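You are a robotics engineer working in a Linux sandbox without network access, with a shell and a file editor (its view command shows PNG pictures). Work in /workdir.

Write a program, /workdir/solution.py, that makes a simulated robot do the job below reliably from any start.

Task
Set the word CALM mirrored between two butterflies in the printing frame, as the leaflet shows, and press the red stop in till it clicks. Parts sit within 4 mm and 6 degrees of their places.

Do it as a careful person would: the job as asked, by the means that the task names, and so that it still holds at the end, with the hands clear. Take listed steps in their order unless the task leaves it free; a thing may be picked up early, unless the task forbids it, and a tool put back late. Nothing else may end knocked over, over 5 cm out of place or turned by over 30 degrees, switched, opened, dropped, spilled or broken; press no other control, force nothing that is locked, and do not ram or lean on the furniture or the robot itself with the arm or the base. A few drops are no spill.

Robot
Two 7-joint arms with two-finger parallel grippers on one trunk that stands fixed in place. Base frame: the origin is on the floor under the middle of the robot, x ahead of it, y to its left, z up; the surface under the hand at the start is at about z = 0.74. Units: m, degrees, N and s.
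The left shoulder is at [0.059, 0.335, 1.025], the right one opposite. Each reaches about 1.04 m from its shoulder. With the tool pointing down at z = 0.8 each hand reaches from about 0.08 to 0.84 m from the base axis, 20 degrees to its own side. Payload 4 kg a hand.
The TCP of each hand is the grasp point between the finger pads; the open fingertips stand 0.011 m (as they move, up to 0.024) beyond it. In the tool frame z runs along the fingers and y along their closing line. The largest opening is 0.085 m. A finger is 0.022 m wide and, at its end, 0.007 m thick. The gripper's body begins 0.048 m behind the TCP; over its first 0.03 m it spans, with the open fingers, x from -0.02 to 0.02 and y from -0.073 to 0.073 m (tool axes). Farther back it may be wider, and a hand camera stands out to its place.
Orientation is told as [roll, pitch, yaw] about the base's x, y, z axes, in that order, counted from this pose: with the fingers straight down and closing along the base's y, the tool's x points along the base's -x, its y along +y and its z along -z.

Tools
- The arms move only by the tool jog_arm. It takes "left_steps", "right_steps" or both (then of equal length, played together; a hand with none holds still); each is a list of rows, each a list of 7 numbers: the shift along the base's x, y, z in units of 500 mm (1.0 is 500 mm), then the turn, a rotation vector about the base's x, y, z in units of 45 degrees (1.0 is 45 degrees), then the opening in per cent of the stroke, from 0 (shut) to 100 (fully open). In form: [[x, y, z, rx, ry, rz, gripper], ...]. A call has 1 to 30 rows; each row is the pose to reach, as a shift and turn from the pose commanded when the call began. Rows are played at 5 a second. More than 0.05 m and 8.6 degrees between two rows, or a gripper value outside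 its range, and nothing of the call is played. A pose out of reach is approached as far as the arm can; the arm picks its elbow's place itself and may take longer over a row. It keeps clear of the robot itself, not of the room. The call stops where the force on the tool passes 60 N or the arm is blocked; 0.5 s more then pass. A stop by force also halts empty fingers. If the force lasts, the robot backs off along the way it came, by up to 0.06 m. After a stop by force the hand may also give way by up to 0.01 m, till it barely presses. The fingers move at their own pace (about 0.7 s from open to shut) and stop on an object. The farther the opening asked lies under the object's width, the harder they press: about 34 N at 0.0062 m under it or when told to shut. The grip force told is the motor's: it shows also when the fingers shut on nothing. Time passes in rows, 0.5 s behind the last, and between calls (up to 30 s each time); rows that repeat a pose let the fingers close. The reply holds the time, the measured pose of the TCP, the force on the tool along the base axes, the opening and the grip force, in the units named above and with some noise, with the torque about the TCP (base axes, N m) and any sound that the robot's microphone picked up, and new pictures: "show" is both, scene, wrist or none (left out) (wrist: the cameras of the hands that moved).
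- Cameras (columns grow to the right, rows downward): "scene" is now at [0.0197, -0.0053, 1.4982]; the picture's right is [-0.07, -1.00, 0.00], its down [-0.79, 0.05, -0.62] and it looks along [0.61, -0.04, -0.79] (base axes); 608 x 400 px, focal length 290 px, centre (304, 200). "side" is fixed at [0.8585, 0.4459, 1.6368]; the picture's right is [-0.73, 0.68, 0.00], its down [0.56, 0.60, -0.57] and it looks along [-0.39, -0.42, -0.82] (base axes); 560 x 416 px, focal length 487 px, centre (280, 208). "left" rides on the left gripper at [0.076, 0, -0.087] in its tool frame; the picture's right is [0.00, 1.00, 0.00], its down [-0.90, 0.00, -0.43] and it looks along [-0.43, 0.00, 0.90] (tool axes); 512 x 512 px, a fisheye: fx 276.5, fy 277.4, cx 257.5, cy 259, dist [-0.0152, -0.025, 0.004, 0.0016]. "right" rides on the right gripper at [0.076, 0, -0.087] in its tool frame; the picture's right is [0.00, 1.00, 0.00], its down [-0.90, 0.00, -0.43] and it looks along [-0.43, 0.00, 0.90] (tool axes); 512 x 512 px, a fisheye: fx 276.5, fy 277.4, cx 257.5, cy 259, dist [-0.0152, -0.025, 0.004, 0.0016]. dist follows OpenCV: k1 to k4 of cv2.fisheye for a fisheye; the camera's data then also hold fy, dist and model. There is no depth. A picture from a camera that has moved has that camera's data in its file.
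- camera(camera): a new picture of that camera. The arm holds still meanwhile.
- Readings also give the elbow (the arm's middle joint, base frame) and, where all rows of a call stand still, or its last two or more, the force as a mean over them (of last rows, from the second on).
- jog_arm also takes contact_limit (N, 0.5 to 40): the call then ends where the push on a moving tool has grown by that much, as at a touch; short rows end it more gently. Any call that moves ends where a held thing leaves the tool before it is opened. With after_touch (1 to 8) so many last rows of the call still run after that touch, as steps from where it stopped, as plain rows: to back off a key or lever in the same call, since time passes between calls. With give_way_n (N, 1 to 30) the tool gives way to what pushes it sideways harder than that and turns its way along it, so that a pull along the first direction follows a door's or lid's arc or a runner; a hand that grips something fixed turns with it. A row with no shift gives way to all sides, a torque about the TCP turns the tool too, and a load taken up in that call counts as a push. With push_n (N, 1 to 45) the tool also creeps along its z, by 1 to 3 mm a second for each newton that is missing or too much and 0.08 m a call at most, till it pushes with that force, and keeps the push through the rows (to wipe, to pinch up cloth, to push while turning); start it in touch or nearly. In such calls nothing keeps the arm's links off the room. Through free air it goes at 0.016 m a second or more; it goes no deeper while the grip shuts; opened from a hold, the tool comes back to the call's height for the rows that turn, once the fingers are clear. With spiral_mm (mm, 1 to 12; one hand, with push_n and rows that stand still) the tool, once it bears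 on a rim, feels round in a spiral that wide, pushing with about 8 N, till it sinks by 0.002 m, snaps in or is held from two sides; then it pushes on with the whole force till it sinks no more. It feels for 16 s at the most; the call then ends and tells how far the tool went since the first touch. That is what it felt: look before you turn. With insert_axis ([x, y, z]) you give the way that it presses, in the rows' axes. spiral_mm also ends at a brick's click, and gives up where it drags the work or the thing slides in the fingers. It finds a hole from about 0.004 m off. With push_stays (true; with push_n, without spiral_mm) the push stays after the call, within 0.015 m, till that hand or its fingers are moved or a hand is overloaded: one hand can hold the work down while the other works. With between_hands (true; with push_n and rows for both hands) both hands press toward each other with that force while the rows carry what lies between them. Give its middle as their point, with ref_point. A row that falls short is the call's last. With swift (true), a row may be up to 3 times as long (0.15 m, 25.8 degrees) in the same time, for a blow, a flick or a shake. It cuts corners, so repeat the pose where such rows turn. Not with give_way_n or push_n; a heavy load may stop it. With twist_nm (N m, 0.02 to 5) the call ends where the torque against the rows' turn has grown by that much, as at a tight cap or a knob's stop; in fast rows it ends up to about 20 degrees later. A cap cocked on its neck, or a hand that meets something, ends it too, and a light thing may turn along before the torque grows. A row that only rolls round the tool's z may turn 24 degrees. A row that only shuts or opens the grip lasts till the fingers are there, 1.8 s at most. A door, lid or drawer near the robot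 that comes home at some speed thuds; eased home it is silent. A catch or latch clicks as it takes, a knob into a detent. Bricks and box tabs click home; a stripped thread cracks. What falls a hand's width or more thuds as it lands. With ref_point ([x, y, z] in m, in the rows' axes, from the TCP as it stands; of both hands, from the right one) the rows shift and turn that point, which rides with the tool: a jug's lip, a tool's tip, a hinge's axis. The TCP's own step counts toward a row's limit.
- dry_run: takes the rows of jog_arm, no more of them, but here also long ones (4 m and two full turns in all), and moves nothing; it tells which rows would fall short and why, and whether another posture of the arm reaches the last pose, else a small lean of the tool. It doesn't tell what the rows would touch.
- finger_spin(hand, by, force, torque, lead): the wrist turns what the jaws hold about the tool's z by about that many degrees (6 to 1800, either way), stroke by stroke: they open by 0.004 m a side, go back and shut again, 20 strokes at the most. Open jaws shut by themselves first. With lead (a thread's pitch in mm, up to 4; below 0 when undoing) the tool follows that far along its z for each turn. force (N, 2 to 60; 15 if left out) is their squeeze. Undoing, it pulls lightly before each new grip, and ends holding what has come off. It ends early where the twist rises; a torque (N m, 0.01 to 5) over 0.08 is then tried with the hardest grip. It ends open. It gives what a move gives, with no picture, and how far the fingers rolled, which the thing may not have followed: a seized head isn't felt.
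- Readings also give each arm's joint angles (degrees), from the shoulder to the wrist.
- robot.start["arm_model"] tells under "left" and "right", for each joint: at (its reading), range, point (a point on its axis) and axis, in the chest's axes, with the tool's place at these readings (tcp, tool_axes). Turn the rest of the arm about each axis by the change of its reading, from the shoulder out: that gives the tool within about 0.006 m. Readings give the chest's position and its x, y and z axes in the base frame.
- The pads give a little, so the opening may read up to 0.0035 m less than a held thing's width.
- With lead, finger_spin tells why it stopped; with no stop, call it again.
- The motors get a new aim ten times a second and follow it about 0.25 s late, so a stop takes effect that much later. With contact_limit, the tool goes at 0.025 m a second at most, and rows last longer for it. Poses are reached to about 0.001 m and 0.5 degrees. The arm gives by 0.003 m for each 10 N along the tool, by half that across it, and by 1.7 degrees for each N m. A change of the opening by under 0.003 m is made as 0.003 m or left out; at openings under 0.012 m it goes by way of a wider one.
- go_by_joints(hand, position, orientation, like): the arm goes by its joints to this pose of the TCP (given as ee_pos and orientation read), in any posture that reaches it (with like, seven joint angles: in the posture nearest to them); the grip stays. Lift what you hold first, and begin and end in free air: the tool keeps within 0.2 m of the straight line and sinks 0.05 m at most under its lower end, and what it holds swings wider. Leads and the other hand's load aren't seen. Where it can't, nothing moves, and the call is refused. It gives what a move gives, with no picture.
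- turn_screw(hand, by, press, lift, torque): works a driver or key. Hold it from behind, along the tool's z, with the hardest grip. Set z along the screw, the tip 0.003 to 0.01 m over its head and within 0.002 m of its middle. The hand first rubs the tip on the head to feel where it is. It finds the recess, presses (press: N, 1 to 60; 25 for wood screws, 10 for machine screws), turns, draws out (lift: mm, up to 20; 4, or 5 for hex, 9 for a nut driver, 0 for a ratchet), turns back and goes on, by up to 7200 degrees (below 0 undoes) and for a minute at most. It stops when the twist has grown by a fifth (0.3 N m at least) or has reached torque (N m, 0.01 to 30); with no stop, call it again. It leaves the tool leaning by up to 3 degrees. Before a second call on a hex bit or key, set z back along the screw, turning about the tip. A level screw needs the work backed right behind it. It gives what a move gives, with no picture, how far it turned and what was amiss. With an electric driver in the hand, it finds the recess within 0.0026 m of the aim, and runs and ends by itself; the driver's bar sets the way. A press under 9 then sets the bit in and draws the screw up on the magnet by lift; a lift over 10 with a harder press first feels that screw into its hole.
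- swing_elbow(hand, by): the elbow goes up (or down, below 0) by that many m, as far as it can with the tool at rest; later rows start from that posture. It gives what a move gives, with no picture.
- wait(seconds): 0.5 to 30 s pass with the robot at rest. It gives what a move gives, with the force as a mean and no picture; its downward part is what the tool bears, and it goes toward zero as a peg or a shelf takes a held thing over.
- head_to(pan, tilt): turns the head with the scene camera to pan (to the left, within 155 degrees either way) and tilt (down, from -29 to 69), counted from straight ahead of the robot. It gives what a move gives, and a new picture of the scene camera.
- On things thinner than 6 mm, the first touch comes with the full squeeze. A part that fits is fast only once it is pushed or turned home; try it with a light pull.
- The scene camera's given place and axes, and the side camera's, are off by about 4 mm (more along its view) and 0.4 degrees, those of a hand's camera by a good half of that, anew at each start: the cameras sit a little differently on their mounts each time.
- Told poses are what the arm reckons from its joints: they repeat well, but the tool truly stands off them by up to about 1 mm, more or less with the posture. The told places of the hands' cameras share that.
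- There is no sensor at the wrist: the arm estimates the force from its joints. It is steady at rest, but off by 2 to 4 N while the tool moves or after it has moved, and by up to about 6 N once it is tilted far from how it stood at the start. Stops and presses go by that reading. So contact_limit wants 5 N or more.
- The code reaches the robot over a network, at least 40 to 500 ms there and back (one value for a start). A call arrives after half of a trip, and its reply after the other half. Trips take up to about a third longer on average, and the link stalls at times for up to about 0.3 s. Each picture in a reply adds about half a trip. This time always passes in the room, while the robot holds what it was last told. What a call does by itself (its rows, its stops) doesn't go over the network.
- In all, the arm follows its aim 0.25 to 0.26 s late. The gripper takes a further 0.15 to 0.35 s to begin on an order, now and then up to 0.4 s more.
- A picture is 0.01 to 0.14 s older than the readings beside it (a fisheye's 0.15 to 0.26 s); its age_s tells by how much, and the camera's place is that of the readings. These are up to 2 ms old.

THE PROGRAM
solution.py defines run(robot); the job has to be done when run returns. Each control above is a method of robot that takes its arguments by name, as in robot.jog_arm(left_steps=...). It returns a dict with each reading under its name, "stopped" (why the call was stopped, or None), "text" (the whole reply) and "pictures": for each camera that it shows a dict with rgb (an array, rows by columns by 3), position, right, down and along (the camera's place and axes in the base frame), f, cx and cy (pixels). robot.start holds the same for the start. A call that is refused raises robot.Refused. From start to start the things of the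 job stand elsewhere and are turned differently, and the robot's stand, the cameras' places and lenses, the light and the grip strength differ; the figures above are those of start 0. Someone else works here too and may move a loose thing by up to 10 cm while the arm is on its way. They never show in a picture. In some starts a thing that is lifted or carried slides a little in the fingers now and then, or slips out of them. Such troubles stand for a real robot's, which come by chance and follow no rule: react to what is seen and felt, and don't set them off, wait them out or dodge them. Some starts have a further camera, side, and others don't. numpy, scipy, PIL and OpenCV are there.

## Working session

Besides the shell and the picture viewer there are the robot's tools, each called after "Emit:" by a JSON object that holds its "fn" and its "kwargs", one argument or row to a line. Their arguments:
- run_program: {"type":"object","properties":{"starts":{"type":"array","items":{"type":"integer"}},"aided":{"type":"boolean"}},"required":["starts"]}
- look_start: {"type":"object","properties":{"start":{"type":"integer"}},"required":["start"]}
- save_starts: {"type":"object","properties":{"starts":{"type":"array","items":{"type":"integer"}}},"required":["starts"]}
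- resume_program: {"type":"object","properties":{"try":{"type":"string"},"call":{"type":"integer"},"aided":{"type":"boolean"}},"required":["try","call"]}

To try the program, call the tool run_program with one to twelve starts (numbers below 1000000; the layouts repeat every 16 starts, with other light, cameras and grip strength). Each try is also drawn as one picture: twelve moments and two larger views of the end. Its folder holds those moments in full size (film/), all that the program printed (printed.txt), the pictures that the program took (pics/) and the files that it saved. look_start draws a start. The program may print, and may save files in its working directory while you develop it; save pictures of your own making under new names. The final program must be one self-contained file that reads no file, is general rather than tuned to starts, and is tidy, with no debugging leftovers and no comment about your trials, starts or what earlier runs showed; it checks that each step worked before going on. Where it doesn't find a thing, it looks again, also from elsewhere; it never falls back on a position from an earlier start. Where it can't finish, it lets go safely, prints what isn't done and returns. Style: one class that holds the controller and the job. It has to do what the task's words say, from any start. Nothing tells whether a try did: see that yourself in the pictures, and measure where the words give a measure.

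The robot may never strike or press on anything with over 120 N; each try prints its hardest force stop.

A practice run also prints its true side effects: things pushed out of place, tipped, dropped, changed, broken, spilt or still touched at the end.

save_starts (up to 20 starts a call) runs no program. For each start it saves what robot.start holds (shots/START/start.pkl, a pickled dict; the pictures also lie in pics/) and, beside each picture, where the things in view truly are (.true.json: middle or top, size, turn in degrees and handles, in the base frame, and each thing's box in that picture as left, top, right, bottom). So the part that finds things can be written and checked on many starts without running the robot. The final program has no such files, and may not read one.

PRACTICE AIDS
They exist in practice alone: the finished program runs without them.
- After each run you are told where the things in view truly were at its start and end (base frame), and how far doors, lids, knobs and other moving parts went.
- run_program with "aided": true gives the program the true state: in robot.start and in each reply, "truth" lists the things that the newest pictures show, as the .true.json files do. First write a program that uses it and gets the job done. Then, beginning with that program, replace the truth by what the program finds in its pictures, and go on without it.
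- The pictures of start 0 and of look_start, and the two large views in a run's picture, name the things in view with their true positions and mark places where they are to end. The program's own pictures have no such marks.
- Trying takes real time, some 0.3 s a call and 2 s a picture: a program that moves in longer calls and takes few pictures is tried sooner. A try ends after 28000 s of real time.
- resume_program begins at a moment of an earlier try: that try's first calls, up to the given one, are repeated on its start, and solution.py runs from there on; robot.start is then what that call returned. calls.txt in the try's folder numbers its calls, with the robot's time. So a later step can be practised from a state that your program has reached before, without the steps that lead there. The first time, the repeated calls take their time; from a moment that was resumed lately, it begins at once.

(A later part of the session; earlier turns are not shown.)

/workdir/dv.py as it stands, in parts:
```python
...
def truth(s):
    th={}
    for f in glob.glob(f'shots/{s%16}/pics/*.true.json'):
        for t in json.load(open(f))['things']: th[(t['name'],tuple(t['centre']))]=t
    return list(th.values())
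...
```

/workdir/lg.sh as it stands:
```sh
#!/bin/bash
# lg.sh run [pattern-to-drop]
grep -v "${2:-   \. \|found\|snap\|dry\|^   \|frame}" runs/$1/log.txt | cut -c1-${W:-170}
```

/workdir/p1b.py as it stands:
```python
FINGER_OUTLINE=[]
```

```bash
cd /workdir && W=230 ./lg.sh 036_start239 "   \. \|snap\|^   \|frame\|dry\|sits" | sed -n '/===== stop/,$p' | cut -c1-230 | head -150
```

```text
[225 373s] ===== stop 373.400
[229 381s]   found ['stop 0.87* [ 576.28 -403.46  747.15] yaw -74.6 tilt 91']
[229 381s]   found ['L 0.36 [ 635.81 -479.42  757.88] yaw 155.3 tilt 90', 'E 0.36 [ 638.12 -481.02  755.77] yaw -25.7 tilt 90']
[229 381s] inspected stop 0.87* [ 576.28 -403.46  747.15] yaw -74.6 tilt 90 (array([ 0.02,  0.03, -0.01]), array([0.02, 0.04, 0.01]), np.float64(75.96373748779297))
[230 381s] plan right False 10.833 0.041 grip [0. 0. 1.] [1. 0. 0.] [-20.03   0.     0.  ] [ 0.4  -0.01  0.75] [-1.  0.  0.]
[235 392s] last look stop 0.74* [ 576.15 -403.57  747.59] yaw 116.0 tilt 90 [-0.13 -0.11  0.44]
[239 398s] gripped [ 0.27  0.   -0.62] 23.200
[243 407s] held True 0.631 [ 0.01 -0.01  0.31] [-0.  0.  0.]
[243 407s] held False 0.747 [ 0.36 -0.03 -0.19] [-0.    2.06  0.  ]
[245 414s] put down [ 0.15 -0.6  -0.52]
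[247 416s] ===== stop 416.400
[252 425s]   found ['stop 0.84* [399.82  -7.6  747.35] yaw 41.5 tilt 90']
[252 425s] inspected stop 0.84* [399.82  -7.6  747.35] yaw -138.5 tilt 90 None
[253 425s] plan right False 5.306 0.048 grip [0. 1. 0.] [-0.87  0.   -0.5 ] [23.83  0.   13.76] [ 0.4  -0.01  0.75] [0. 0. 1.]
[257 434s] last look stop 0.87* [400.32  -7.15 748.5 ] yaw -139.8 tilt 90 [0.49 0.45 1.16]
[261 439s] gripped [0.27 0.   0.61] 30.000
[265 447s] held True 0.674 [ 1.1   0.03 -0.55] [ 0. -0. -0.]
[265 447s] held False 0.801 [-0.08 -0.07  1.43] [ 0.  -1.7  0. ]
[267 452s] put down [ 0.74 -0.14  0.47]
[269 455s] ===== stop 455.000
[275 466s]   found ['stop 0.88* [399.82  -6.73 750.79] yaw -59.5 tilt 1']
[275 466s] inspected stop 0.88* [399.82  -6.73 750.79] yaw -59.5 tilt 0 None
[276 466s] plan right True 2.565 0.048 grip [0. 1. 0.] [ 0.5   0.   -0.87] [-0.73  0.   24.37] [ 0.8  -0.02  0.76] [-0.  0.  1.]
[280 471s] last look stop 0.83* [399.99  -6.48 751.2 ] yaw -59.9 tilt 0 [0.16 0.25 0.41]
[284 476s] gripped [0.04 0.   1.16] 30.000
[289 483s] held True 0.538 [ 0.13 -0.    0.13] [-0.  0. -0.]
[289 483s] held False 0.636 [ 0.7  -0.01 -1.09] [ 0.    1.16 -0.  ]
[289 483s] fingers 0 [3.52]
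[291 486s] above [ 3.18  0.3  14.54] lowest 0
[292 487s] entry [ 0.39  0.23 11.74]
[293 490s] lowered [0.77 0.37 9.94]
[294 491s] above [ 0.38 -0.18 15.04] lowest 0
[295 492s] entry [ 0.26 -0.11 11.64]
[296 495s] lowered [0.33 0.52 9.84]
[297 496s] above [-0.09  0.13 15.14] lowest 0
[298 498s] entry [-1.    0.55 11.24]
[299 500s] lowered [-0.49  1.37  9.84]
[300 502s] above [-1.59  0.73 15.03] lowest 0
[301 503s] entry [-0.85 -0.38 12.13]
[302 505s] lowered [-0.42  0.01  9.73]
[303 506s] above [-0.43 -0.87 15.43] lowest 0
[304 508s] entry [-0.26  1.21 11.63]
[305 511s] lowered [0.25 2.04 9.84]
[306 512s] above [-0.22  1.88 14.94] lowest 0
[307 514s] entry [-0.08 -1.51 12.64]
[308 517s] lowered [ 0.77 -0.98  9.84]
[309 518s] TROUBLE the stop didn't go into the slot
[313 530s] held True 0.790 [ 0.01  0.05 -0.09] [-0.  0.  0.]
[313 530s] held False 0.830 [ 0.31  0.04 -0.58] [-0.    0.89  0.  ]
[315 536s] put down [-0.92 -0.49 -0.18]
[324 555s]   found ['stop 0.00 [592.07 -36.49 750.29] yaw -22.4 tilt 112', 'stop 0.00 [585.29   1.2  756.67] yaw -13.5 tilt 37']
[340 592s] ===== M 592.300
[345 602s]   found ['M 0.37 [664.81   4.24 759.42] yaw -12.0 tilt 6', 'M 0.82* [669.63   3.13 760.03] yaw -11.2 tilt 3']
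[345 602s]   found ['L 0.24 [689.    -1.39 759.88] yaw -12.2 tilt 3', 'M 0.79* [669.95   2.8  759.85] yaw -11.1 tilt 3']
[345 602s]   found ['A 0.11 [711.64  -6.28 759.9 ] yaw -12.8 tilt 1', 'A 0.80* [718.77  -7.97 759.34] yaw -11.1 tilt 4']
[345 602s]   found ['C 0.82* [739.67 -12.01 762.18] yaw -10.5 tilt 2']
[345 602s] inspected M 0.82* [669.63   3.13 760.03] yaw -11.1 tilt 0 (array([-0.  , -0.  , -0.02]), array([0.04, 0.05, 0.01]), np.float64(78.69007873535156))
[346 602s] plan right True 1.403 0.042 grip [0. 1. 0.] [ 0.  0. -1.] [ 0.    0.   25.52] [0.66 0.   0.76] [0. 0. 1.]
[350 610s] last look M 0.84* [668.47   3.23 761.01] yaw -11.7 tilt 0 [-1.16  0.1   0.98]
[354 615s] gripped [0.23 0.   0.38] 30.000
[357 619s] held True 0.789 [-0.02  0.01 -0.24] [ 0. -0. -0.]
[357 619s] held False 0.792 [ 0.01  0.04 -0.56] [ 0.   -0.74 -0.  ]
[357 619s] fingers 0 [5.71]
[359 621s] above [ 3.81  0.19 14.83] lowest 0
[360 623s] entry [ 2.64  0.14 12.43]
[361 625s] lowered [ 2.78 -0.04  2.63]
[362 627s] slid [-1.34  0.3   2.33]
[364 629s] OFF [-0.16  0.49 -2.53] [ 0.   -0.1  -0.08] {'contact_limit': 5}
[364 629s] seated [-1.21  0.44  1.13]
[372 640s] ===== L 639.600
[376 648s]   found ['butterfly 0.85* [770.98 -18.43 759.9 ] yaw -11.7 tilt 0']
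[376 648s]   found ['L 0.91* [694.44  -2.   760.1 ] yaw -12.4 tilt 0']
[376 648s]   found ['A 0.87* [717.42  -7.33 759.92] yaw -11.4 tilt 0']
[376 648s]   found ['C 0.81* [742.83 -12.45 759.99] yaw -11.8 tilt 3']
[376 648s] inspected L 0.91* [694.44  -2.   760.1 ] yaw -12.4 tilt 0 (array([ 0.  ,  0.01, -0.02]), array([0.04, 0.05, 0.01]), np.float64(90.0))
[378 657s]    joints right [-68.  32. -92. 109.  33.  76. 146.] None
[378 657s] TROUBLE no hand can take the L
[380 660s] ===== L 660.000
[384 668s]   found ['butterfly 0.85* [771.29 -18.67 759.56] yaw -11.8 tilt 1']
[384 668s]   found ['L 0.90* [694.5   -2.17 759.72] yaw -12.3 tilt 0']
[384 668s]   found ['A 0.87* [717.68  -7.52 759.47] yaw -11.6 tilt 0']
[384 668s]   found ['C 0.82* [742.77 -12.47 759.54] yaw -11.8 tilt 0']
[384 668s] inspected L 0.90* [694.5   -2.17 759.72] yaw -12.3 tilt 0 (array([-0.  ,  0.01, -0.02]), array([0.05, 0.04, 0.01]), np.float64(0.0))
[386 678s]    joints right [-68.  32. -92. 109.  33.  75. 146.] None
[386 678s] TROUBLE no hand can take the L
[388 680s] ===== L 680.500
[392 688s]   found ['butterfly 0.84* [772.25 -18.11 758.77] yaw -11.7 tilt 0']
[392 688s]   found ['L 0.90* [694.51  -1.91 760.19] yaw -12.2 tilt 0']
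[392 688s]   found ['A 0.86* [717.85  -7.35 759.8 ] yaw -11.7 tilt 2']
[392 688s]   found ['C 0.82* [742.4  -12.17 760.05] yaw -11.8 tilt 0']
[392 688s] inspected L 0.90* [694.51  -1.91 760.19] yaw -12.2 tilt 0 (array([-0.  ,  0.01, -0.02]), array([0.05, 0.04, 0.01]), np.float64(0.0))
[394 698s]    joints right [-68.  32. -92. 109.  33.  75. 146.] None
[394 698s] TROUBLE no hand can take the L
[396 701s] ===== L 701.000
[402 713s]   found ['L 0.26 [590.17 -28.88 764.67] yaw 143.2 tilt 83', 'L 0.28 [582.66 -11.53 747.27] yaw -157.5 tilt 94']
[410 733s]   found ['P 0.90* [ 739.7  -340.18  754.15] yaw -100.6 tilt 0']
[410 733s]   found ['stop 0.92* [399.07  -7.22 751.6 ] yaw 120.1 tilt 2']
[410 733s]   found ['butterfly 0.94* [773.43 -17.26 755.15] yaw -11.8 tilt 5']
[410 733s]   found ['L 0.91* [694.49  -0.93 756.97] yaw -11.8 tilt 4']
[410 733s]   found ['A 0.89* [717.18  -5.9  756.97] yaw -11.1 tilt 6']
[410 733s]   found ['C 0.87* [743.76 -11.49 760.08] yaw -11.9 tilt 8']
[410 733s]   found ['L 0.39 [702.52 -77.26 758.72] yaw -12.5 tilt 91', 'E 0.36 [702.99 -78.27 753.15] yaw 169.9 tilt 91']
[410 733s]   found ['butterfly 0.54 [860.38 -85.11 760.45] yaw -90.0 tilt 77', 'A 0.52 [859.95 -81.54 760.87] yaw 90.2 tilt 77']
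[410 733s]   found ['M 0.53 [859.88  -6.05 756.75] yaw -84.3 tilt 77', 'L 0.52 [863.2   -4.92 748.73] yaw -170.6 tilt 16']
[410 733s]   found ['A 0.51* [ 316.69 -529.08  751.72] yaw -37.4 tilt 23', 'P 0.50* [ 307.42 -532.79  743.96] yaw -98.5 tilt 21']
[410 733s]   found ['E 0.44 [ 290.34 -293.6   745.77] yaw -116.3 tilt 35', 'P 0.44 [ 293.75 -294.55  752.32] yaw -119.1 tilt 32']
[410 733s]   found ['butterfly 0.30 [ 814.89 -291.43  757.55] yaw -100.1 tilt 110', 'E 0.29 [ 814.12 -307.07  758.55] yaw 165.2 tilt 176']
[410 733s]   found ['A 0.49 [ 870.23 -116.62  751.17] yaw 91.4 tilt 15', 'P 0.45 [ 869.96 -107.85  749.24] yaw -170.6 tilt 12']
[410 733s]   found ['P 0.39 [ 289.87 -143.94  753.79] yaw -13.5 tilt 90', 'C 0.38 [ 290.6  -144.19  754.25] yaw -12.4 tilt 90']
[410 733s]   found ['L 0.61 [298.39 -47.58 752.78] yaw -169.9 tilt 15', 'A 0.59 [300.11 -47.07 756.41] yaw -3.7 tilt 13']
[415 750s]   found ['L 0.16 [298.44 -46.48 752.48] yaw -168.1 tilt 14', 'E 0.32 [280.18 -61.32 756.79] yaw -1.8 tilt 176']
[415 750s]   found ['butterfly 0.35 [270.22  33.05 760.41] yaw 150.8 tilt 89', 'L 0.34 [271.22  32.17 757.18] yaw 175.2 tilt 174']
[415 750s]   found ['C 0.38 [264.95   8.45 753.89] yaw -31.1 tilt 89', 'butterfly 0.35 [249.34  11.27 759.36] yaw 100.8 tilt 89']
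[415 750s]   found ['L 0.44 [211.29 -98.56 751.84] yaw 137.6 tilt 94', 'butterfly 0.40 [ 212.62 -101.47  756.25] yaw -90.3 tilt 177']
[415 750s]   found ['P 0.35 [280.02 -85.12 754.41] yaw -179.5 tilt 166', 'A 0.34 [280.94 -83.7  757.03] yaw -128.1 tilt 87']
[415 750s]   found ['E 0.38 [ 278.91 -116.73  758.73] yaw -179.1 tilt 176', 'L 0.37 [ 279.24 -115.19  760.54] yaw -5.4 tilt 166']
[415 750s]   found ['L 0.34 [247.53 -26.05 759.46] yaw 41.2 tilt 89', 'P 0.33 [248.45 -33.69 760.15] yaw -0.4 tilt 85']
[415 750s] inspected None None
[417 762s]    joints right [-68.  32. -92. 109.  33.  75. 146.] None
[426 778s]   found ['E 0.88* [720.56 290.93 756.2 ] yaw -112.7 tilt 2']
[426 778s]   found ['stop 0.78* [399.45  -8.93 752.43] yaw 120.9 tilt 0']
[426 778s]   found ['butterfly 0.94* [771.64 -19.95 759.1 ] yaw -11.7 tilt 3']
[426 778s]   found ['L 0.95* [695.21  -3.84 758.93] yaw -11.9 tilt 2']
[426 778s]   found ['A 0.96* [717.94  -9.11 758.09] yaw -11.8 tilt 3']
[426 778s]   found ['C 0.87* [744.18 -14.34 762.03] yaw -12.1 tilt 11']
[426 778s]   found ['E 0.34 [602.52 588.85 759.7 ] yaw -1.2 tilt 174', 'P 0.34 [601.29 587.92 761.84] yaw 90.8 tilt 88']
[426 778s]   found ['L 0.43 [561.41 606.83 753.29] yaw -67.3 tilt 84', 'A 0.42 [561.2  592.51 751.95] yaw -73.5 tilt 86']
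[426 778s]   found ['L 0.57 [860.48   0.26 754.2 ] yaw -177.0 tilt 8', 'E 0.50 [858.79  22.83 758.45] yaw -176.9 tilt 178']
[426 778s]   found ['L 0.38 [438.69 158.41 751.49] yaw 22.2 tilt 107', 'C 0.26 [435.83 157.94 751.26] yaw 28.6 tilt 115']
[426 778s]   found ['L 0.44 [826.44 255.39 746.62] yaw 16.6 tilt 26', 'E 0.34 [851.18 220.47 757.85] yaw -179.0 tilt 167']
[426 778s]   found ['L 0.42 [297.46 293.52 753.27] yaw -56.9 tilt 19', 'E 0.41 [292.8  289.99 752.15] yaw 124.1 tilt 18']
[426 778s]   found ['E 0.46 [856.49  46.87 760.47] yaw 7.1 tilt 171', 'A 0.46 [856.94  44.99 759.21] yaw -0.2 tilt 80']
[426 778s]   found ['A 0.45 [252.36 292.26 751.24] yaw -55.1 tilt 28', 'butterfly 0.37 [248.99 296.39 744.7 ] yaw 117.5 tilt 37']
[426 778s]   found ['L 0.50 [852.05 161.02 757.35] yaw 4.1 tilt 13', 'P 0.49 [854.56 136.58 754.93] yaw -47.1 tilt 17']
[426 778s]   found ['L 0.48 [850.19 164.6  760.94] yaw -6.8 tilt 21', 'A 0.42 [856.8  174.82 756.15] yaw -178.9 tilt 16']
[426 778s]   found ['butterfly 0.48 [296.46  91.55 757.7 ] yaw 93.1 tilt 90', 'P 0.45 [300.55  92.27 753.29] yaw 126.4 tilt 46']
[431 797s]   found ['butterfly 0.90* [770.67 -18.87 760.67] yaw -11.9 tilt 1']
[431 797s]   found ['E 0.34 [860.63  24.31 754.84] yaw -176.9 tilt 180', 'M 0.43 [873.15  32.95 756.54] yaw -156.2 tilt 98']
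[431 797s]   found ['butterfly 0.38 [859.19  43.23 751.54] yaw -86.2 tilt 17', 'P 0.38 [856.89  46.14 758.92] yaw 7.0 tilt 164']
[431 797s]   found ['L 0.45 [868.95 -55.81 747.96] yaw -178.7 tilt 19', 'A 0.45 [872.01 -54.89 752.66] yaw -101.9 tilt 92']
[431 797s]   found ['L 0.54 [866.6    1.83 748.26] yaw -175.9 tilt 20', 'butterfly 0.42 [864.44  37.27 754.04] yaw 78.2 tilt 28']
[431 797s] inspected None (array([ 0.01, -0.  , -0.02]), array([0.06, 0.05, 0.01]), np.float64(54.78239059448242))
[436 810s]   found ['butterfly 0.22 [298.26  91.09 758.76] yaw 93.2 tilt 90', 'E 0.33 [281.46  88.05 756.83] yaw -6.3 tilt 168']
[436 810s]   found ['L 0.44 [213.82  47.13 756.28] yaw -118.5 tilt 93', 'butterfly 0.39 [215.11  45.54 759.02] yaw 170.7 tilt 90']
[436 810s]   found ['C 0.35 [283.81  33.84 747.31] yaw 105.9 tilt 90', 'L 0.35 [283.27  33.97 749.24] yaw 26.1 tilt 87']
[436 810s] inspected None None
[438 818s]    joints left [-68.  32. -92. 108.  33.  75. 146.] None
[448 833s]   found ['P 0.91* [ 738.46 -339.34  756.92] yaw -101.5 tilt 0']
[448 833s]   found ['stop 0.90* [398.1   -7.49 751.85] yaw 121.7 tilt 2']
[448 833s]   found ['L 0.91* [694.25  -2.69 760.75] yaw -12.4 tilt 3']
```

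```bash
cd /workdir && W=230 ./lg.sh 036_start229 "   \. \|snap\|^   \|frame\|sits" | sed -n '/===== L/,/===== A/p' | cut -c1-230 | head -120
```

```text
[112 244s] ===== L 243.500
[116 253s]   found ['P 0.90* [ 747.97 -463.31  756.48] yaw -67.4 tilt 2']
[116 253s]   found ['L 0.91* [ 767.61 -525.24  756.18] yaw 139.0 tilt 1']
[116 253s]   found ['L 0.66* [ 784.77 -534.14  753.74] yaw 93.5 tilt 83', 'E 0.42 [ 788.55 -512.83  757.44] yaw -144.1 tilt 91']
[116 253s]   found ['P 0.49 [ 749.22 -550.92  761.76] yaw 22.8 tilt 91', 'E 0.44 [ 750.52 -550.72  759.  ] yaw 20.8 tilt 95']
[116 253s] inspected L 0.91* [ 767.61 -525.24  756.18] yaw 139.0 tilt 0 (array([-0.01,  0.02, -0.02]), array([0.06, 0.04, 0.01]), np.float64(18.434961318969727))
[119 267s]    joints right [-68.  31. -92. 109.  33.  75. 147.] None
[119 267s] TROUBLE no hand can take the L
[121 270s] ===== L 270.300
[125 279s]   found ['P 0.91* [ 748.01 -463.23  756.42] yaw -67.3 tilt 1']
[125 279s]   found ['L 0.91* [ 767.68 -525.24  756.34] yaw 138.8 tilt 1']
[125 279s]   found ['L 0.66* [ 783.73 -533.67  755.45] yaw 93.6 tilt 83', 'L 0.85* [ 767.68 -525.24  756.34] yaw 138.8 tilt 1']
[125 279s]   found ['P 0.46 [ 749.69 -550.92  761.75] yaw 22.8 tilt 90', 'L 0.44 [ 766.07 -532.05  756.02] yaw -37.2 tilt 17']
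[125 279s]   found ['L 0.62* [ 783.9  -533.64  754.68] yaw 100.9 tilt 80', 'E 0.46 [ 789.83 -513.63  755.83] yaw -144.0 tilt 90']
[125 279s] inspected L 0.91* [ 767.68 -525.24  756.34] yaw 138.8 tilt 0 (array([-0.01,  0.02, -0.02]), array([0.06, 0.04, 0.01]), np.float64(18.434961318969727))
[128 295s]    joints right [-68.  31. -92. 109.  32.  75. 147.] None
[128 295s] TROUBLE no hand can take the L
[130 298s] ===== L 297.900
[134 307s]   found ['P 0.90* [ 747.87 -463.2   756.92] yaw -67.6 tilt 2']
[134 307s]   found ['L 0.90* [ 767.39 -524.92  756.79] yaw 139.0 tilt 1']
[134 307s]   found ['L 0.66* [ 783.4  -533.62  755.99] yaw 93.5 tilt 83', 'L 0.84* [ 767.39 -524.91  756.79] yaw 139.0 tilt 1']
[134 307s]   found ['P 0.47 [ 749.35 -550.49  763.29] yaw 22.7 tilt 90', 'P 0.46 [ 752.03 -551.49  758.96] yaw 30.6 tilt 87']
[134 307s]   found ['L 0.61* [ 784.29 -533.76  754.52] yaw 96.3 tilt 81', 'P 0.41 [ 788.04 -514.39  756.54] yaw -158.4 tilt 89']
[134 307s] inspected L 0.90* [ 767.39 -524.92  756.79] yaw 139.0 tilt 0 (array([-0.01,  0.02, -0.02]), array([0.06, 0.04, 0.01]), np.float64(18.43496322631836))
[137 322s]    joints right [-68.  32. -92. 109.  33.  75. 146.] None
[137 322s] TROUBLE no hand can take the L
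[139 325s] ===== L 325.200
[143 334s]   found ['P 0.92* [ 747.89 -462.56  756.53] yaw -67.2 tilt 1']
[143 334s]   found ['L 0.94* [ 767.73 -524.84  756.51] yaw 138.9 tilt 0']
[143 334s]   found ['L 0.65* [ 783.61 -533.14  753.96] yaw 93.7 tilt 82', 'L 0.88* [ 767.74 -524.84  756.51] yaw 138.9 tilt 0']
[143 334s]   found ['P 0.40 [ 749.13 -549.14  763.76] yaw 23.9 tilt 88', 'L 0.72* [ 766.91 -526.73  757.05] yaw 137.5 tilt 10']
[143 334s]   found ['L 0.58* [ 785.04 -533.    750.1 ] yaw 113.1 tilt 73', 'P 0.36 [ 786.43 -512.19  755.55] yaw 11.3 tilt 90']
[143 334s] inspected L 0.65* [ 783.61 -533.14  753.96] yaw 93.7 tilt 82 (array([-0.01,  0.02, -0.02]), array([0.05, 0.03, 0.01]), np.float64(18.43496322631836))
[144 334s] dry right every row is in reach
[144 334s] plan right False 12.312 0.035 grip [0. 1. 0.] [ 0.87  0.   -0.5 ] [-21.9   0.    1.1] [ 0.4  -0.02  0.75] [-1.  0.  0.]
[148 347s] last look L 0.32 [ 783.6  -533.35  750.64] yaw 101.5 tilt 82 [-0.01 -0.21 -3.32]
[148 347s] TROUBLE the L isn't where it was
[150 351s] ===== L 351.400
[155 364s]   found ['P 0.86* [ 747.81 -462.96  756.55] yaw -67.2 tilt 0']
[155 364s]   found ['L 0.88* [ 767.53 -525.21  756.49] yaw 139.0 tilt 1']
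[155 364s]   found ['L 0.67* [ 784.03 -534.07  755.04] yaw 93.6 tilt 82', 'L 0.82* [ 767.54 -525.22  756.48] yaw 139.0 tilt 1']
[155 364s]   found ['L 0.62* [ 784.63 -534.22  753.99] yaw 98.2 tilt 81', 'E 0.42 [ 788.74 -513.15  757.18] yaw -144.6 tilt 87']
[155 364s]   found ['M 0.38 [ 745.76 -550.64  760.26] yaw -163.3 tilt 95', 'A 0.36 [ 743.97 -565.98  757.94] yaw 111.2 tilt 176']
[155 364s] inspected L 0.88* [ 767.53 -525.21  756.49] yaw 139.0 tilt 0 (array([-0.01,  0.02, -0.02]), array([0.06, 0.04, 0.01]), np.float64(18.43496322631836))
[156 364s] dry right every row is in reach
[156 364s] plan right False 2.437 0.035 grip [0. 1. 0.] [-0.26  0.   -0.97] [12.85  0.   20.9 ] [ 0.4  -0.02  0.75] [0. 0. 1.]
[160 378s] last look L 0.85* [ 768.38 -524.91  758.18] yaw 138.9 tilt 0 [0.84 0.3  1.69]
[161 378s] dry right every row is in reach
[164 385s] gripped [ 0.16  0.   -0.07] 30.000
[168 396s] held True 0.812 [-0.29 -0.08  1.03] [-0.  0.  0.]
[168 396s] held False 0.814 [ 0.06 -0.03  0.54] [-0.    0.21  0.  ]
[170 403s] put down [ 0.33 -0.28  0.44]
[172 407s] ===== L 407.100
[176 415s]   found ['L 0.86* [400.49 -23.24 750.37] yaw -0.4 tilt 0']
[176 415s]   found ['L 0.45 [436.93  25.8  750.27] yaw -27.5 tilt 93', 'A 0.39 [432.22  22.65 755.12] yaw -68.1 tilt 89']
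[176 415s] inspected L 0.86* [400.49 -23.24 750.37] yaw -0.4 tilt 0 None
[177 415s] dry right every row is in reach
[177 415s] plan right True 0.004 0.048 grip [-0. -1. -0.] [ 0.  0. -1.] [ 3.    0.   25.52] [ 0.69 -0.18  0.76] [-0. -0.  1.]
[181 425s] last look L 0.84* [400.93 -22.65 750.96] yaw -0.0 tilt 0 [0.44 0.59 0.59]
[182 425s] dry right every row is in reach
[185 432s] gripped [0.45 0.   0.64] 30.000
[190 440s] held True 0.762 [-0.02  0.15 -0.69] [0. 0. 0.]
[190 440s] held False 0.765 [-0.42  0.19 -0.05] [ 0.   0.2 -0. ]
[190 440s] fingers 0 [2.56]
[192 444s] above [ 3.65 -0.66 14.96] lowest 0
[193 446s] entry [ 2.93 -0.17 11.96]
[194 449s] lowered [ 3.2  -0.44  1.86]
[195 451s] slid [-0.37 -0.    3.34]
[197 454s] OFF [ 0.65 -0.59 -2.12] [ 0.1  -0.    0.03] {'contact_limit': 5}
[197 454s] seated [-0.11  0.05  0.65]
[201 460s] ===== A 460.100
```

```bash
cd /workdir && W=200 ./lg.sh 036_start239 "   \. \|snap\|^   \|dry\|found" | sed -n '1,/===== stop/p' | cut -c1-200 | head -150; W=200 ./lg.sh 036_start239 "   \. \|snap\|^   \|dry\|found" | sed -n '/\[324 /,/\[345 /p'
```

```text
[2 5s]    joints left [-68.  32. -92. 109.  33.  75. 146.] None
[4 8s]    joints left [-68.  32. -92. 109.  33.  76. 146.] None
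[6 13s]    joints right [-68.  32. -92. 109.  32.  75. 146.] None
[7 14s] scene [ 0.72 -0.01  0.76] -12.000 0.923 [0.87 0.08 0.74] -88.000 0.948
[7 14s] shelf 0.576
[15 25s] mount right [0.75 2.43 1.15] 0.804
[15 25s] frame [718.22  -8.04 760.33] -12.213 0.638
[17 42s]    joints right [-68.  32. -93. 109.  33.  75. 146.] None
[25 52s] mount left [-1.83  0.77 -0.95] 0.915
[25 52s] frame [716.68  -7.03 760.67] -11.861 0.692
[25 52s] parts 
[25 52s] ===== butterfly 52.300
[29 72s] inspected butterfly 0.94* [652.74 239.99 756.02] yaw -36.7 tilt 0 (array([ 0.  ,  0.  , -0.02]), array([0.06, 0.06, 0.01]), np.float64(11.309950828552246))
[30 72s] plan left True 0.153 0.048 grip [-0. -1. -0.] [ 0.  0. -1.] [ 0.    0.   25.52] [0.64 0.01 0.76] [-0. -0.  1.]
[34 77s] last look butterfly 0.00 [652.99 241.01 754.17] yaw -36.6 tilt 0 [ 0.25  1.01 -1.85]
[34 77s] TROUBLE the butterfly isn't where it was
[36 80s] ===== butterfly 80.100
[41 90s] inspected None (array([-0.  ,  0.  , -0.02]), array([0.06, 0.05, 0.01]), np.float64(63.434932708740234))
[45 100s] inspected butterfly 0.93* [702.33 206.64 755.81] yaw -41.8 tilt 0 (array([-0.  ,  0.01, -0.02]), array([0.05, 0.05, 0.01]), np.float64(72.89726257324219))
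[46 100s] plan left True 0.250 0.048 grip [-0. -1. -0.] [ 0.17  0.   -0.98] [-4.08  0.   25.16] [0.64 0.01 0.76] [-0. -0.  1.]
[50 105s] last look butterfly 0.85* [702.63 206.63 755.8 ] yaw -41.8 tilt 0 [ 0.3  -0.02 -0.01]
[54 111s] gripped [0.03 0.   0.14] 30.000
[57 115s] frame [714.63  -7.17 760.29] -11.956 0.676
[59 117s] held True 0.754 [ 0.04 -0.08 -0.44] [-0.  0. -0.]
[59 117s] held False 0.772 [ 0.46 -0.08 -0.74] [ 0.    1.25 -0.  ]
[59 117s] frame [714.89  -7.17 760.54] -11.953 0.745
[59 117s] fingers 0 []
[61 120s] above [ 3.73  0.2  15.57] lowest 0
[62 121s] entry [ 2.9   0.23 11.97]
[63 124s] lowered [3.08 0.37 2.07]
[64 125s] slid [-2.12  0.29  2.67]
[66 128s] seated [-1.08  0.2  -0.53]
[70 132s] frame [715.67  -7.22 760.28] -11.939 0.693
[70 132s] sits 0 butterfly 0.86* [638.89   9.07 760.28] yaw -11.9 tilt 0 [-1.5   0.06 -0.  ] [ 0.02 -0.12  0.05]
[70 132s] ===== M 132.200
[75 142s] inspected M 0.91* [747.45 335.82 755.54] yaw 67.4 tilt 0 (array([-0.01, -0.01, -0.02]), array([0.05, 0.05, 0.01]), np.float64(71.56504821777344))
[76 142s] plan left True 0.433 0.048 grip [-0. -1. -0.] [ 0.17  0.   -0.98] [-4.08  0.   25.16] [0.67 0.   0.76] [-0.  0.  1.]
[81 153s] last look M 0.81* [747.63 336.24 756.65] yaw 67.4 tilt 0 [0.18 0.41 1.11]
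[85 158s] gripped [ 0.89  0.   -0.29] 30.000
[88 164s] frame [714.92  -7.11 760.31] -11.901 0.673
[90 165s] held True 0.804 [-0.05 -0.04  0.63] [-0. -0. -0.]
[90 165s] held False 0.781 [ 0.67 -0.11 -0.44] [ 0.   0.1 -0. ]
[90 165s] frame [714.31  -6.95 760.56] -11.910 0.714
[90 165s] fingers 0 [3.39]
[92 168s] above [ 2.68  0.25 14.29] lowest 0
[93 169s] entry [ 3.74  0.07 12.09]
[94 172s] lowered [ 3.86 -0.01  2.79]
[95 174s] slid [-1.98  0.09  1.99]
[97 176s] seated [-0.86  0.32 -0.3 ]
[101 180s] frame [715.14  -7.22 760.12] -11.936 0.689
[101 180s] sits 1 M 0.82* [670.62   2.17 760.14] yaw -11.7 tilt 0 [-1.   -0.02  0.02] [0.04 0.11 0.25]
[101 180s] ===== L 180.300
[104 188s]    joints left [-68.  32. -92. 109.  33.  75. 146.] None
[108 196s] inspected L 0.92* [ 624.32 -205.11  756.  ] yaw -132.7 tilt 0 (array([ 0.01, -0.01, -0.02]), array([0.05, 0.04, 0.01]), np.float64(74.74482727050781))
[109 196s] plan right True 0.624 0.048 grip [0. 1. 0.] [ 0.17  0.   -0.98] [ 0.5   0.   25.16] [ 0.7  -0.    0.76] [-0.  0.  1.]
[113 201s] last look L 0.85* [ 624.76 -204.31  757.61] yaw -133.0 tilt 0 [0.43 0.8  1.61]
[117 206s] gripped [-0.86  0.    0.69] 30.000
[121 213s] held True 0.809 [ 0.14 -0.09  0.6 ] [-0.  0.  0.]
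[121 213s] held False 0.853 [ 0.73 -0.07  0.11] [-0.    1.87  0.  ]
[121 213s] frame [714.78  -6.8  759.77] -12.064 0.723
[121 213s] fingers 0 [2.43]
[123 216s] above [ 3.72 -0.31 15.83] lowest 0
[124 217s] entry [ 2.89  0.04 11.83]
[125 220s] lowered [3.04 0.27 2.53]
[126 222s] slid [-1.97  0.01  2.43]
[128 224s] OFF [-0.49  0.56 -2.17] [0.02 0.3  0.13] {'contact_limit': 5}
[128 224s] seated [-0.68  0.14  0.93]
[129 226s] OFF [-0.41  0.54 -2.29] [-0.08  0.4   0.14] {}
[132 229s] frame [714.68  -6.85 759.78] -12.057 0.751
[132 229s] sits 2 L 0.88* [695.52  -2.8  759.9 ] yaw -12.1 tilt 0 [-0.59 -0.04  0.11] [ 0.04 -0.01 -0.02]
[132 229s] ===== A 228.800
[134 234s]    joints right [-68.  31. -92. 109.  33.  75. 146.] None
[138 242s] inspected A 0.95* [749.51 215.49 756.21] yaw -96.9 tilt 0 (array([-0.02,  0.01, -0.02]), array([0.06, 0.04, 0.01]), np.float64(66.80139923095703))
[139 242s] plan left True 1.505 0.048 grip [0. 1. 0.] [ 0.17  0.   -0.98] [-3.    0.   25.16] [ 0.72 -0.01  0.76] [0. 0. 1.]
[144 251s] last look A 0.87* [749.61 215.8  756.39] yaw -96.9 tilt 0 [0.1  0.31 0.18]
[148 256s] gripped [-0.44  0.    0.24] 30.000
[153 268s] held True 0.786 [ 0.05 -0.22  0.08] [-0.  0.  0.]
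[153 268s] held False 0.833 [ 0.49 -0.18 -0.2 ] [-0.    1.47  0.  ]
[153 268s] frame [714.96  -7.03 760.31] -11.971 0.758
[153 268s] fingers 0 [2.92]
[155 270s] above [ 3.66  0.1  14.79] lowest 0
[156 272s] entry [ 3.34 -0.08 12.99]
[157 274s] lowered [ 3.3  -0.59  1.89]
[158 276s] slid [-1.78 -0.04  2.29]
[160 279s] OFF [-0.71  0.38 -1.95] [ 0.07 -0.1  -0.17] {'contact_limit': 5}
[160 279s] seated [-0.79 -0.17  0.09]
[164 283s] frame [714.84  -6.78 760.24] -11.907 0.701
[164 283s] sits 3 A 0.88* [718.48  -7.85 760.39] yaw -11.8 tilt 0 [-0.72 -0.3   0.16] [ 0.02 -0.07  0.12]
[164 283s] ===== C 283.100
[166 289s]    joints left [-68.  32. -92. 108.  32.  75. 147.] None
[170 296s] inspected C 0.89* [ 775.71 -216.93  755.5 ] yaw -40.1 tilt 0 (array([-0.01, -0.02, -0.02]), array([0.03, 0.06, 0.01]), np.float64(75.06858825683594))
[171 296s] plan right True 1.213 0.048 grip [0. 1. 0.] [ 0.34  0.   -0.94] [-4.07  0.   25.86] [ 0.74 -0.01  0.76] [-0.  0.  1.]
[175 303s] last look C 0.84* [ 775.5  -216.59  756.01] yaw -39.6 tilt 0 [-0.21  0.34  0.52]
[179 308s] gripped [0.44 0.   1.03] 30.000
[182 312s] frame [714.65  -6.5  759.78] -12.031 0.807
[184 314s] held True 0.782 [-0.14 -0.01 -0.49] [-0.  0.  0.]
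[184 314s] held False 0.811 [ 0.33  0.01 -0.98] [ 0.    1.08 -0.  ]
[184 314s] frame [714.72  -6.64 760.02] -12.053 0.809
[184 314s] fingers 0 [3.39]
[186 316s] above [ 3.83 -0.33 15.3 ] lowest 0
[187 318s] entry [ 3.09 -0.17 12.1 ]
[188 320s] lowered [ 2.79 -0.24  2.1 ]
[189 322s] slid [-1.9   0.19  2.5 ]
[191 324s] seated [-0.52  0.17 -0.1 ]
[195 329s] frame [714.62  -6.65 759.45] -12.029 0.749
[195 329s] sits 4 C 0.84* [743.57 -12.55 759.62] yaw -12.0 tilt 0 [-0.46  0.27  0.18] [-0.03 -0.11  0.03]
[195 329s] ===== butterfly 328.900
[199 336s] inspected butterfly 0.90* [ 573.89 -325.55  756.03] yaw -155.9 tilt 0 (array([ 0.03, -0.01, -0.02]), array([0.06, 0.03, 0.01]), np.float64(74.744873046875))
[200 336s] plan right True 1.746 0.048 grip [0. 1. 0.] [ 0.34  0.   -0.94] [-8.04  0.   25.86] [ 0.77 -0.02  0.76] [-0.  0.  1.]
[204 343s] last look butterfly 0.83* [ 574.35 -325.48  756.77] yaw -155.7 tilt 0 [0.45 0.07 0.74]
[208 348s] gripped [0.23 0.   0.43] 30.000
[212 356s] frame [714.66  -6.68 759.74] -12.015 0.820
[214 358s] held True 0.660 [ 0.08 -0.02  0.21] [-0.  0.  0.]
[214 358s] held False 0.750 [ 1.03 -0.07 -0.79] [-0.   1.9  0. ]
[214 358s] frame [714.62  -6.66 759.71] -12.017 0.839
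[214 358s] fingers 0 [3.78]
[216 361s] above [ 3.79  0.15 15.95] lowest 0
[217 362s] entry [ 3.69  0.13 11.35]
[218 365s] lowered [ 3.24 -0.17  2.55]
[219 366s] slid [-2.18  0.31  2.95]
[221 369s] seated [-0.8   0.24  0.66]
[225 373s] frame [714.47  -6.66 759.64] -12.017 0.736
[225 373s] sits 5 butterfly 0.84* [771.87 -18.6  759.65] yaw -11.8 tilt 0 [-0.37  0.27  0.01] [-0.07  0.06  0.22]
[225 373s] ===== stop 373.400
[324 555s] frame [712.82  -6.64 759.11] -11.984 0.646
[329 571s] frame [707.54  -5.3  759.25] -12.014 0.887
[329 571s] frame [707.53  -5.3  759.25] -12.014 0.887
[329 571s] sits 0 butterfly 0.88* [636.17   9.87 759.36] yaw -11.8 tilt 0 [ 4.05 -0.01  0.11] [-0.02  0.08  0.23]
[329 571s] frame [707.53  -5.3  759.25] -12.014 0.887
[329 571s] sits 1 M 0.23 [662.72   4.2  759.13] yaw -12.0 tilt 0 [-1.31 -0.04 -0.12] [ 0.02 -0.19  0.05]
[331 575s] frame [707.62  -5.48 759.69] -12.027 0.943
[331 575s] sits 1 M 0.23 [662.06   4.47 759.58] yaw -11.8 tilt 0 [-2.13  0.24 -0.11] [ 0.16 -0.04  0.2 ]
[333 579s] frame [707.46  -4.97 759.98] -12.106 0.907
[333 579s] sits 1 M 0.26 [662.8    4.54 760.08] yaw -12.0 tilt 0 [-1.16 -0.08  0.1 ] [-0.02 -0.02  0.1 ]
[335 583s] frame [708.    -5.02 760.22] -12.012 0.935
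[335 583s] sits 1 M 0.80* [669.15   3.18 760.2 ] yaw -11.9 tilt 0 [ 4.79 -0.06 -0.01] [0.16 0.02 0.14]
[338 588s] frame [707.5   -5.01 760.19] -12.043 0.923
[338 588s] sits 1 M 0.17 [661.76   4.37 760.16] yaw -12.0 tilt 0 [-2.19 -0.37 -0.04] [0.   0.01 0.09]
[340 592s] frame [708.    -4.8  760.31] -11.957 0.920
[340 592s] sits 1 M 0.88* [669.11   3.3  760.43] yaw -11.8 tilt 0 [ 4.77 -0.13  0.12] [0.05 0.12 0.21]
[340 592s] ===== M 592.300
[345 602s] inspected M 0.82* [669.63   3.13 760.03] yaw -11.1 tilt 0 (array([-0.  , -0.  , -0.02]), array([0.04, 0.05, 0.01]), np.float64(78.69007873535156))
```

```bash
cd /workdir && cat > t53.py <<'E'
from dv import *
import re
T={s:[t for t in truth(s) if t['name'].startswith('printing')][0] for s in range(16)}
print(T[0])
for f in sorted(glob.glob('runs/03*/log.txt')+glob.glob('runs/02[58]*/log.txt')):
    s=int(f.split('start')[1].split('/')[0])%16; c=np.array(T[s]['centre'][:2])*1000
    R=[]
    for l in open(f):
        m=re.match(r'\[(\d+) \d+s\] frame \[(.*)\] (\S+) (\S+)',l)
        if m:
            p=np.array(list(map(float,m[2].split()))); a=np.radians(float(m[3]))
            R.append((int(m[1]),(p[:2]-c)@(np.cos(a),np.sin(a)),(p[:2]-c)@(-np.sin(a),np.cos(a)),float(m[4])))
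    R=np.array(R); ok=R[:,3]>0.62; bad=ok&(np.abs(R[:,1])>2.5)
    print(f[5:17],len(R),'score min/med',R[:,3].min().round(2),np.median(R[:,3]).round(2),'bad',R[bad][:3].round(2).tolist(),bad.sum()) if bad.any() or np.median(R[:,3])<0.85 else None
E
python3 t53.py
```

```text
{'name': 'printing frame', 'centre': [0.607, -0.094, 0.75], 'size': [0.218, 0.08, 0.02], 'yaw': 155.0, 'tilt': 0, 'foot_top_z': [0.74, 0.76], 'box': [66, 189, 123, 324]}
025_start109 30 score min/med 0.78 0.85 bad [] 0
028_start114 32 score min/med 0.18 0.87 bad [[25.0, -2.52, -0.83, 0.86]] 1
028_start117 30 score min/med 0.58 0.88 bad [[15.0, 9.9, -0.79, 0.69]] 1
028_start140 32 score min/med 0.61 0.85 bad [[15.0, -9.85, 0.46, 0.67]] 1
031_start191 43 score min/med 0.04 0.2 bad [] 0
032_start199 32 score min/med 0.05 0.88 bad [[63.0, 70.5, 66.56, 0.93], [65.0, 70.33, 66.28, 0.88], [76.0, 70.36, 66.12, 0.91]] 29
034_start216 62 score min/med 0.78 0.85 bad [] 0
035_start0/l 65 score min/med 0.86 0.92 bad [[122.0, -2.57, 0.49, 0.87]] 1
036_start229 42 score min/med 0.78 0.83 bad [] 0
036_start230 42 score min/med 0.5 0.9 bad [[15.0, 2.69, -0.23, 0.81]] 1
036_start239 92 score min/med 0.64 0.91 bad [[15.0, 10.63, -0.81, 0.64], [25.0, 8.91, -0.2, 0.69], [57.0, 6.94, -0.75, 0.68]] 21
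```

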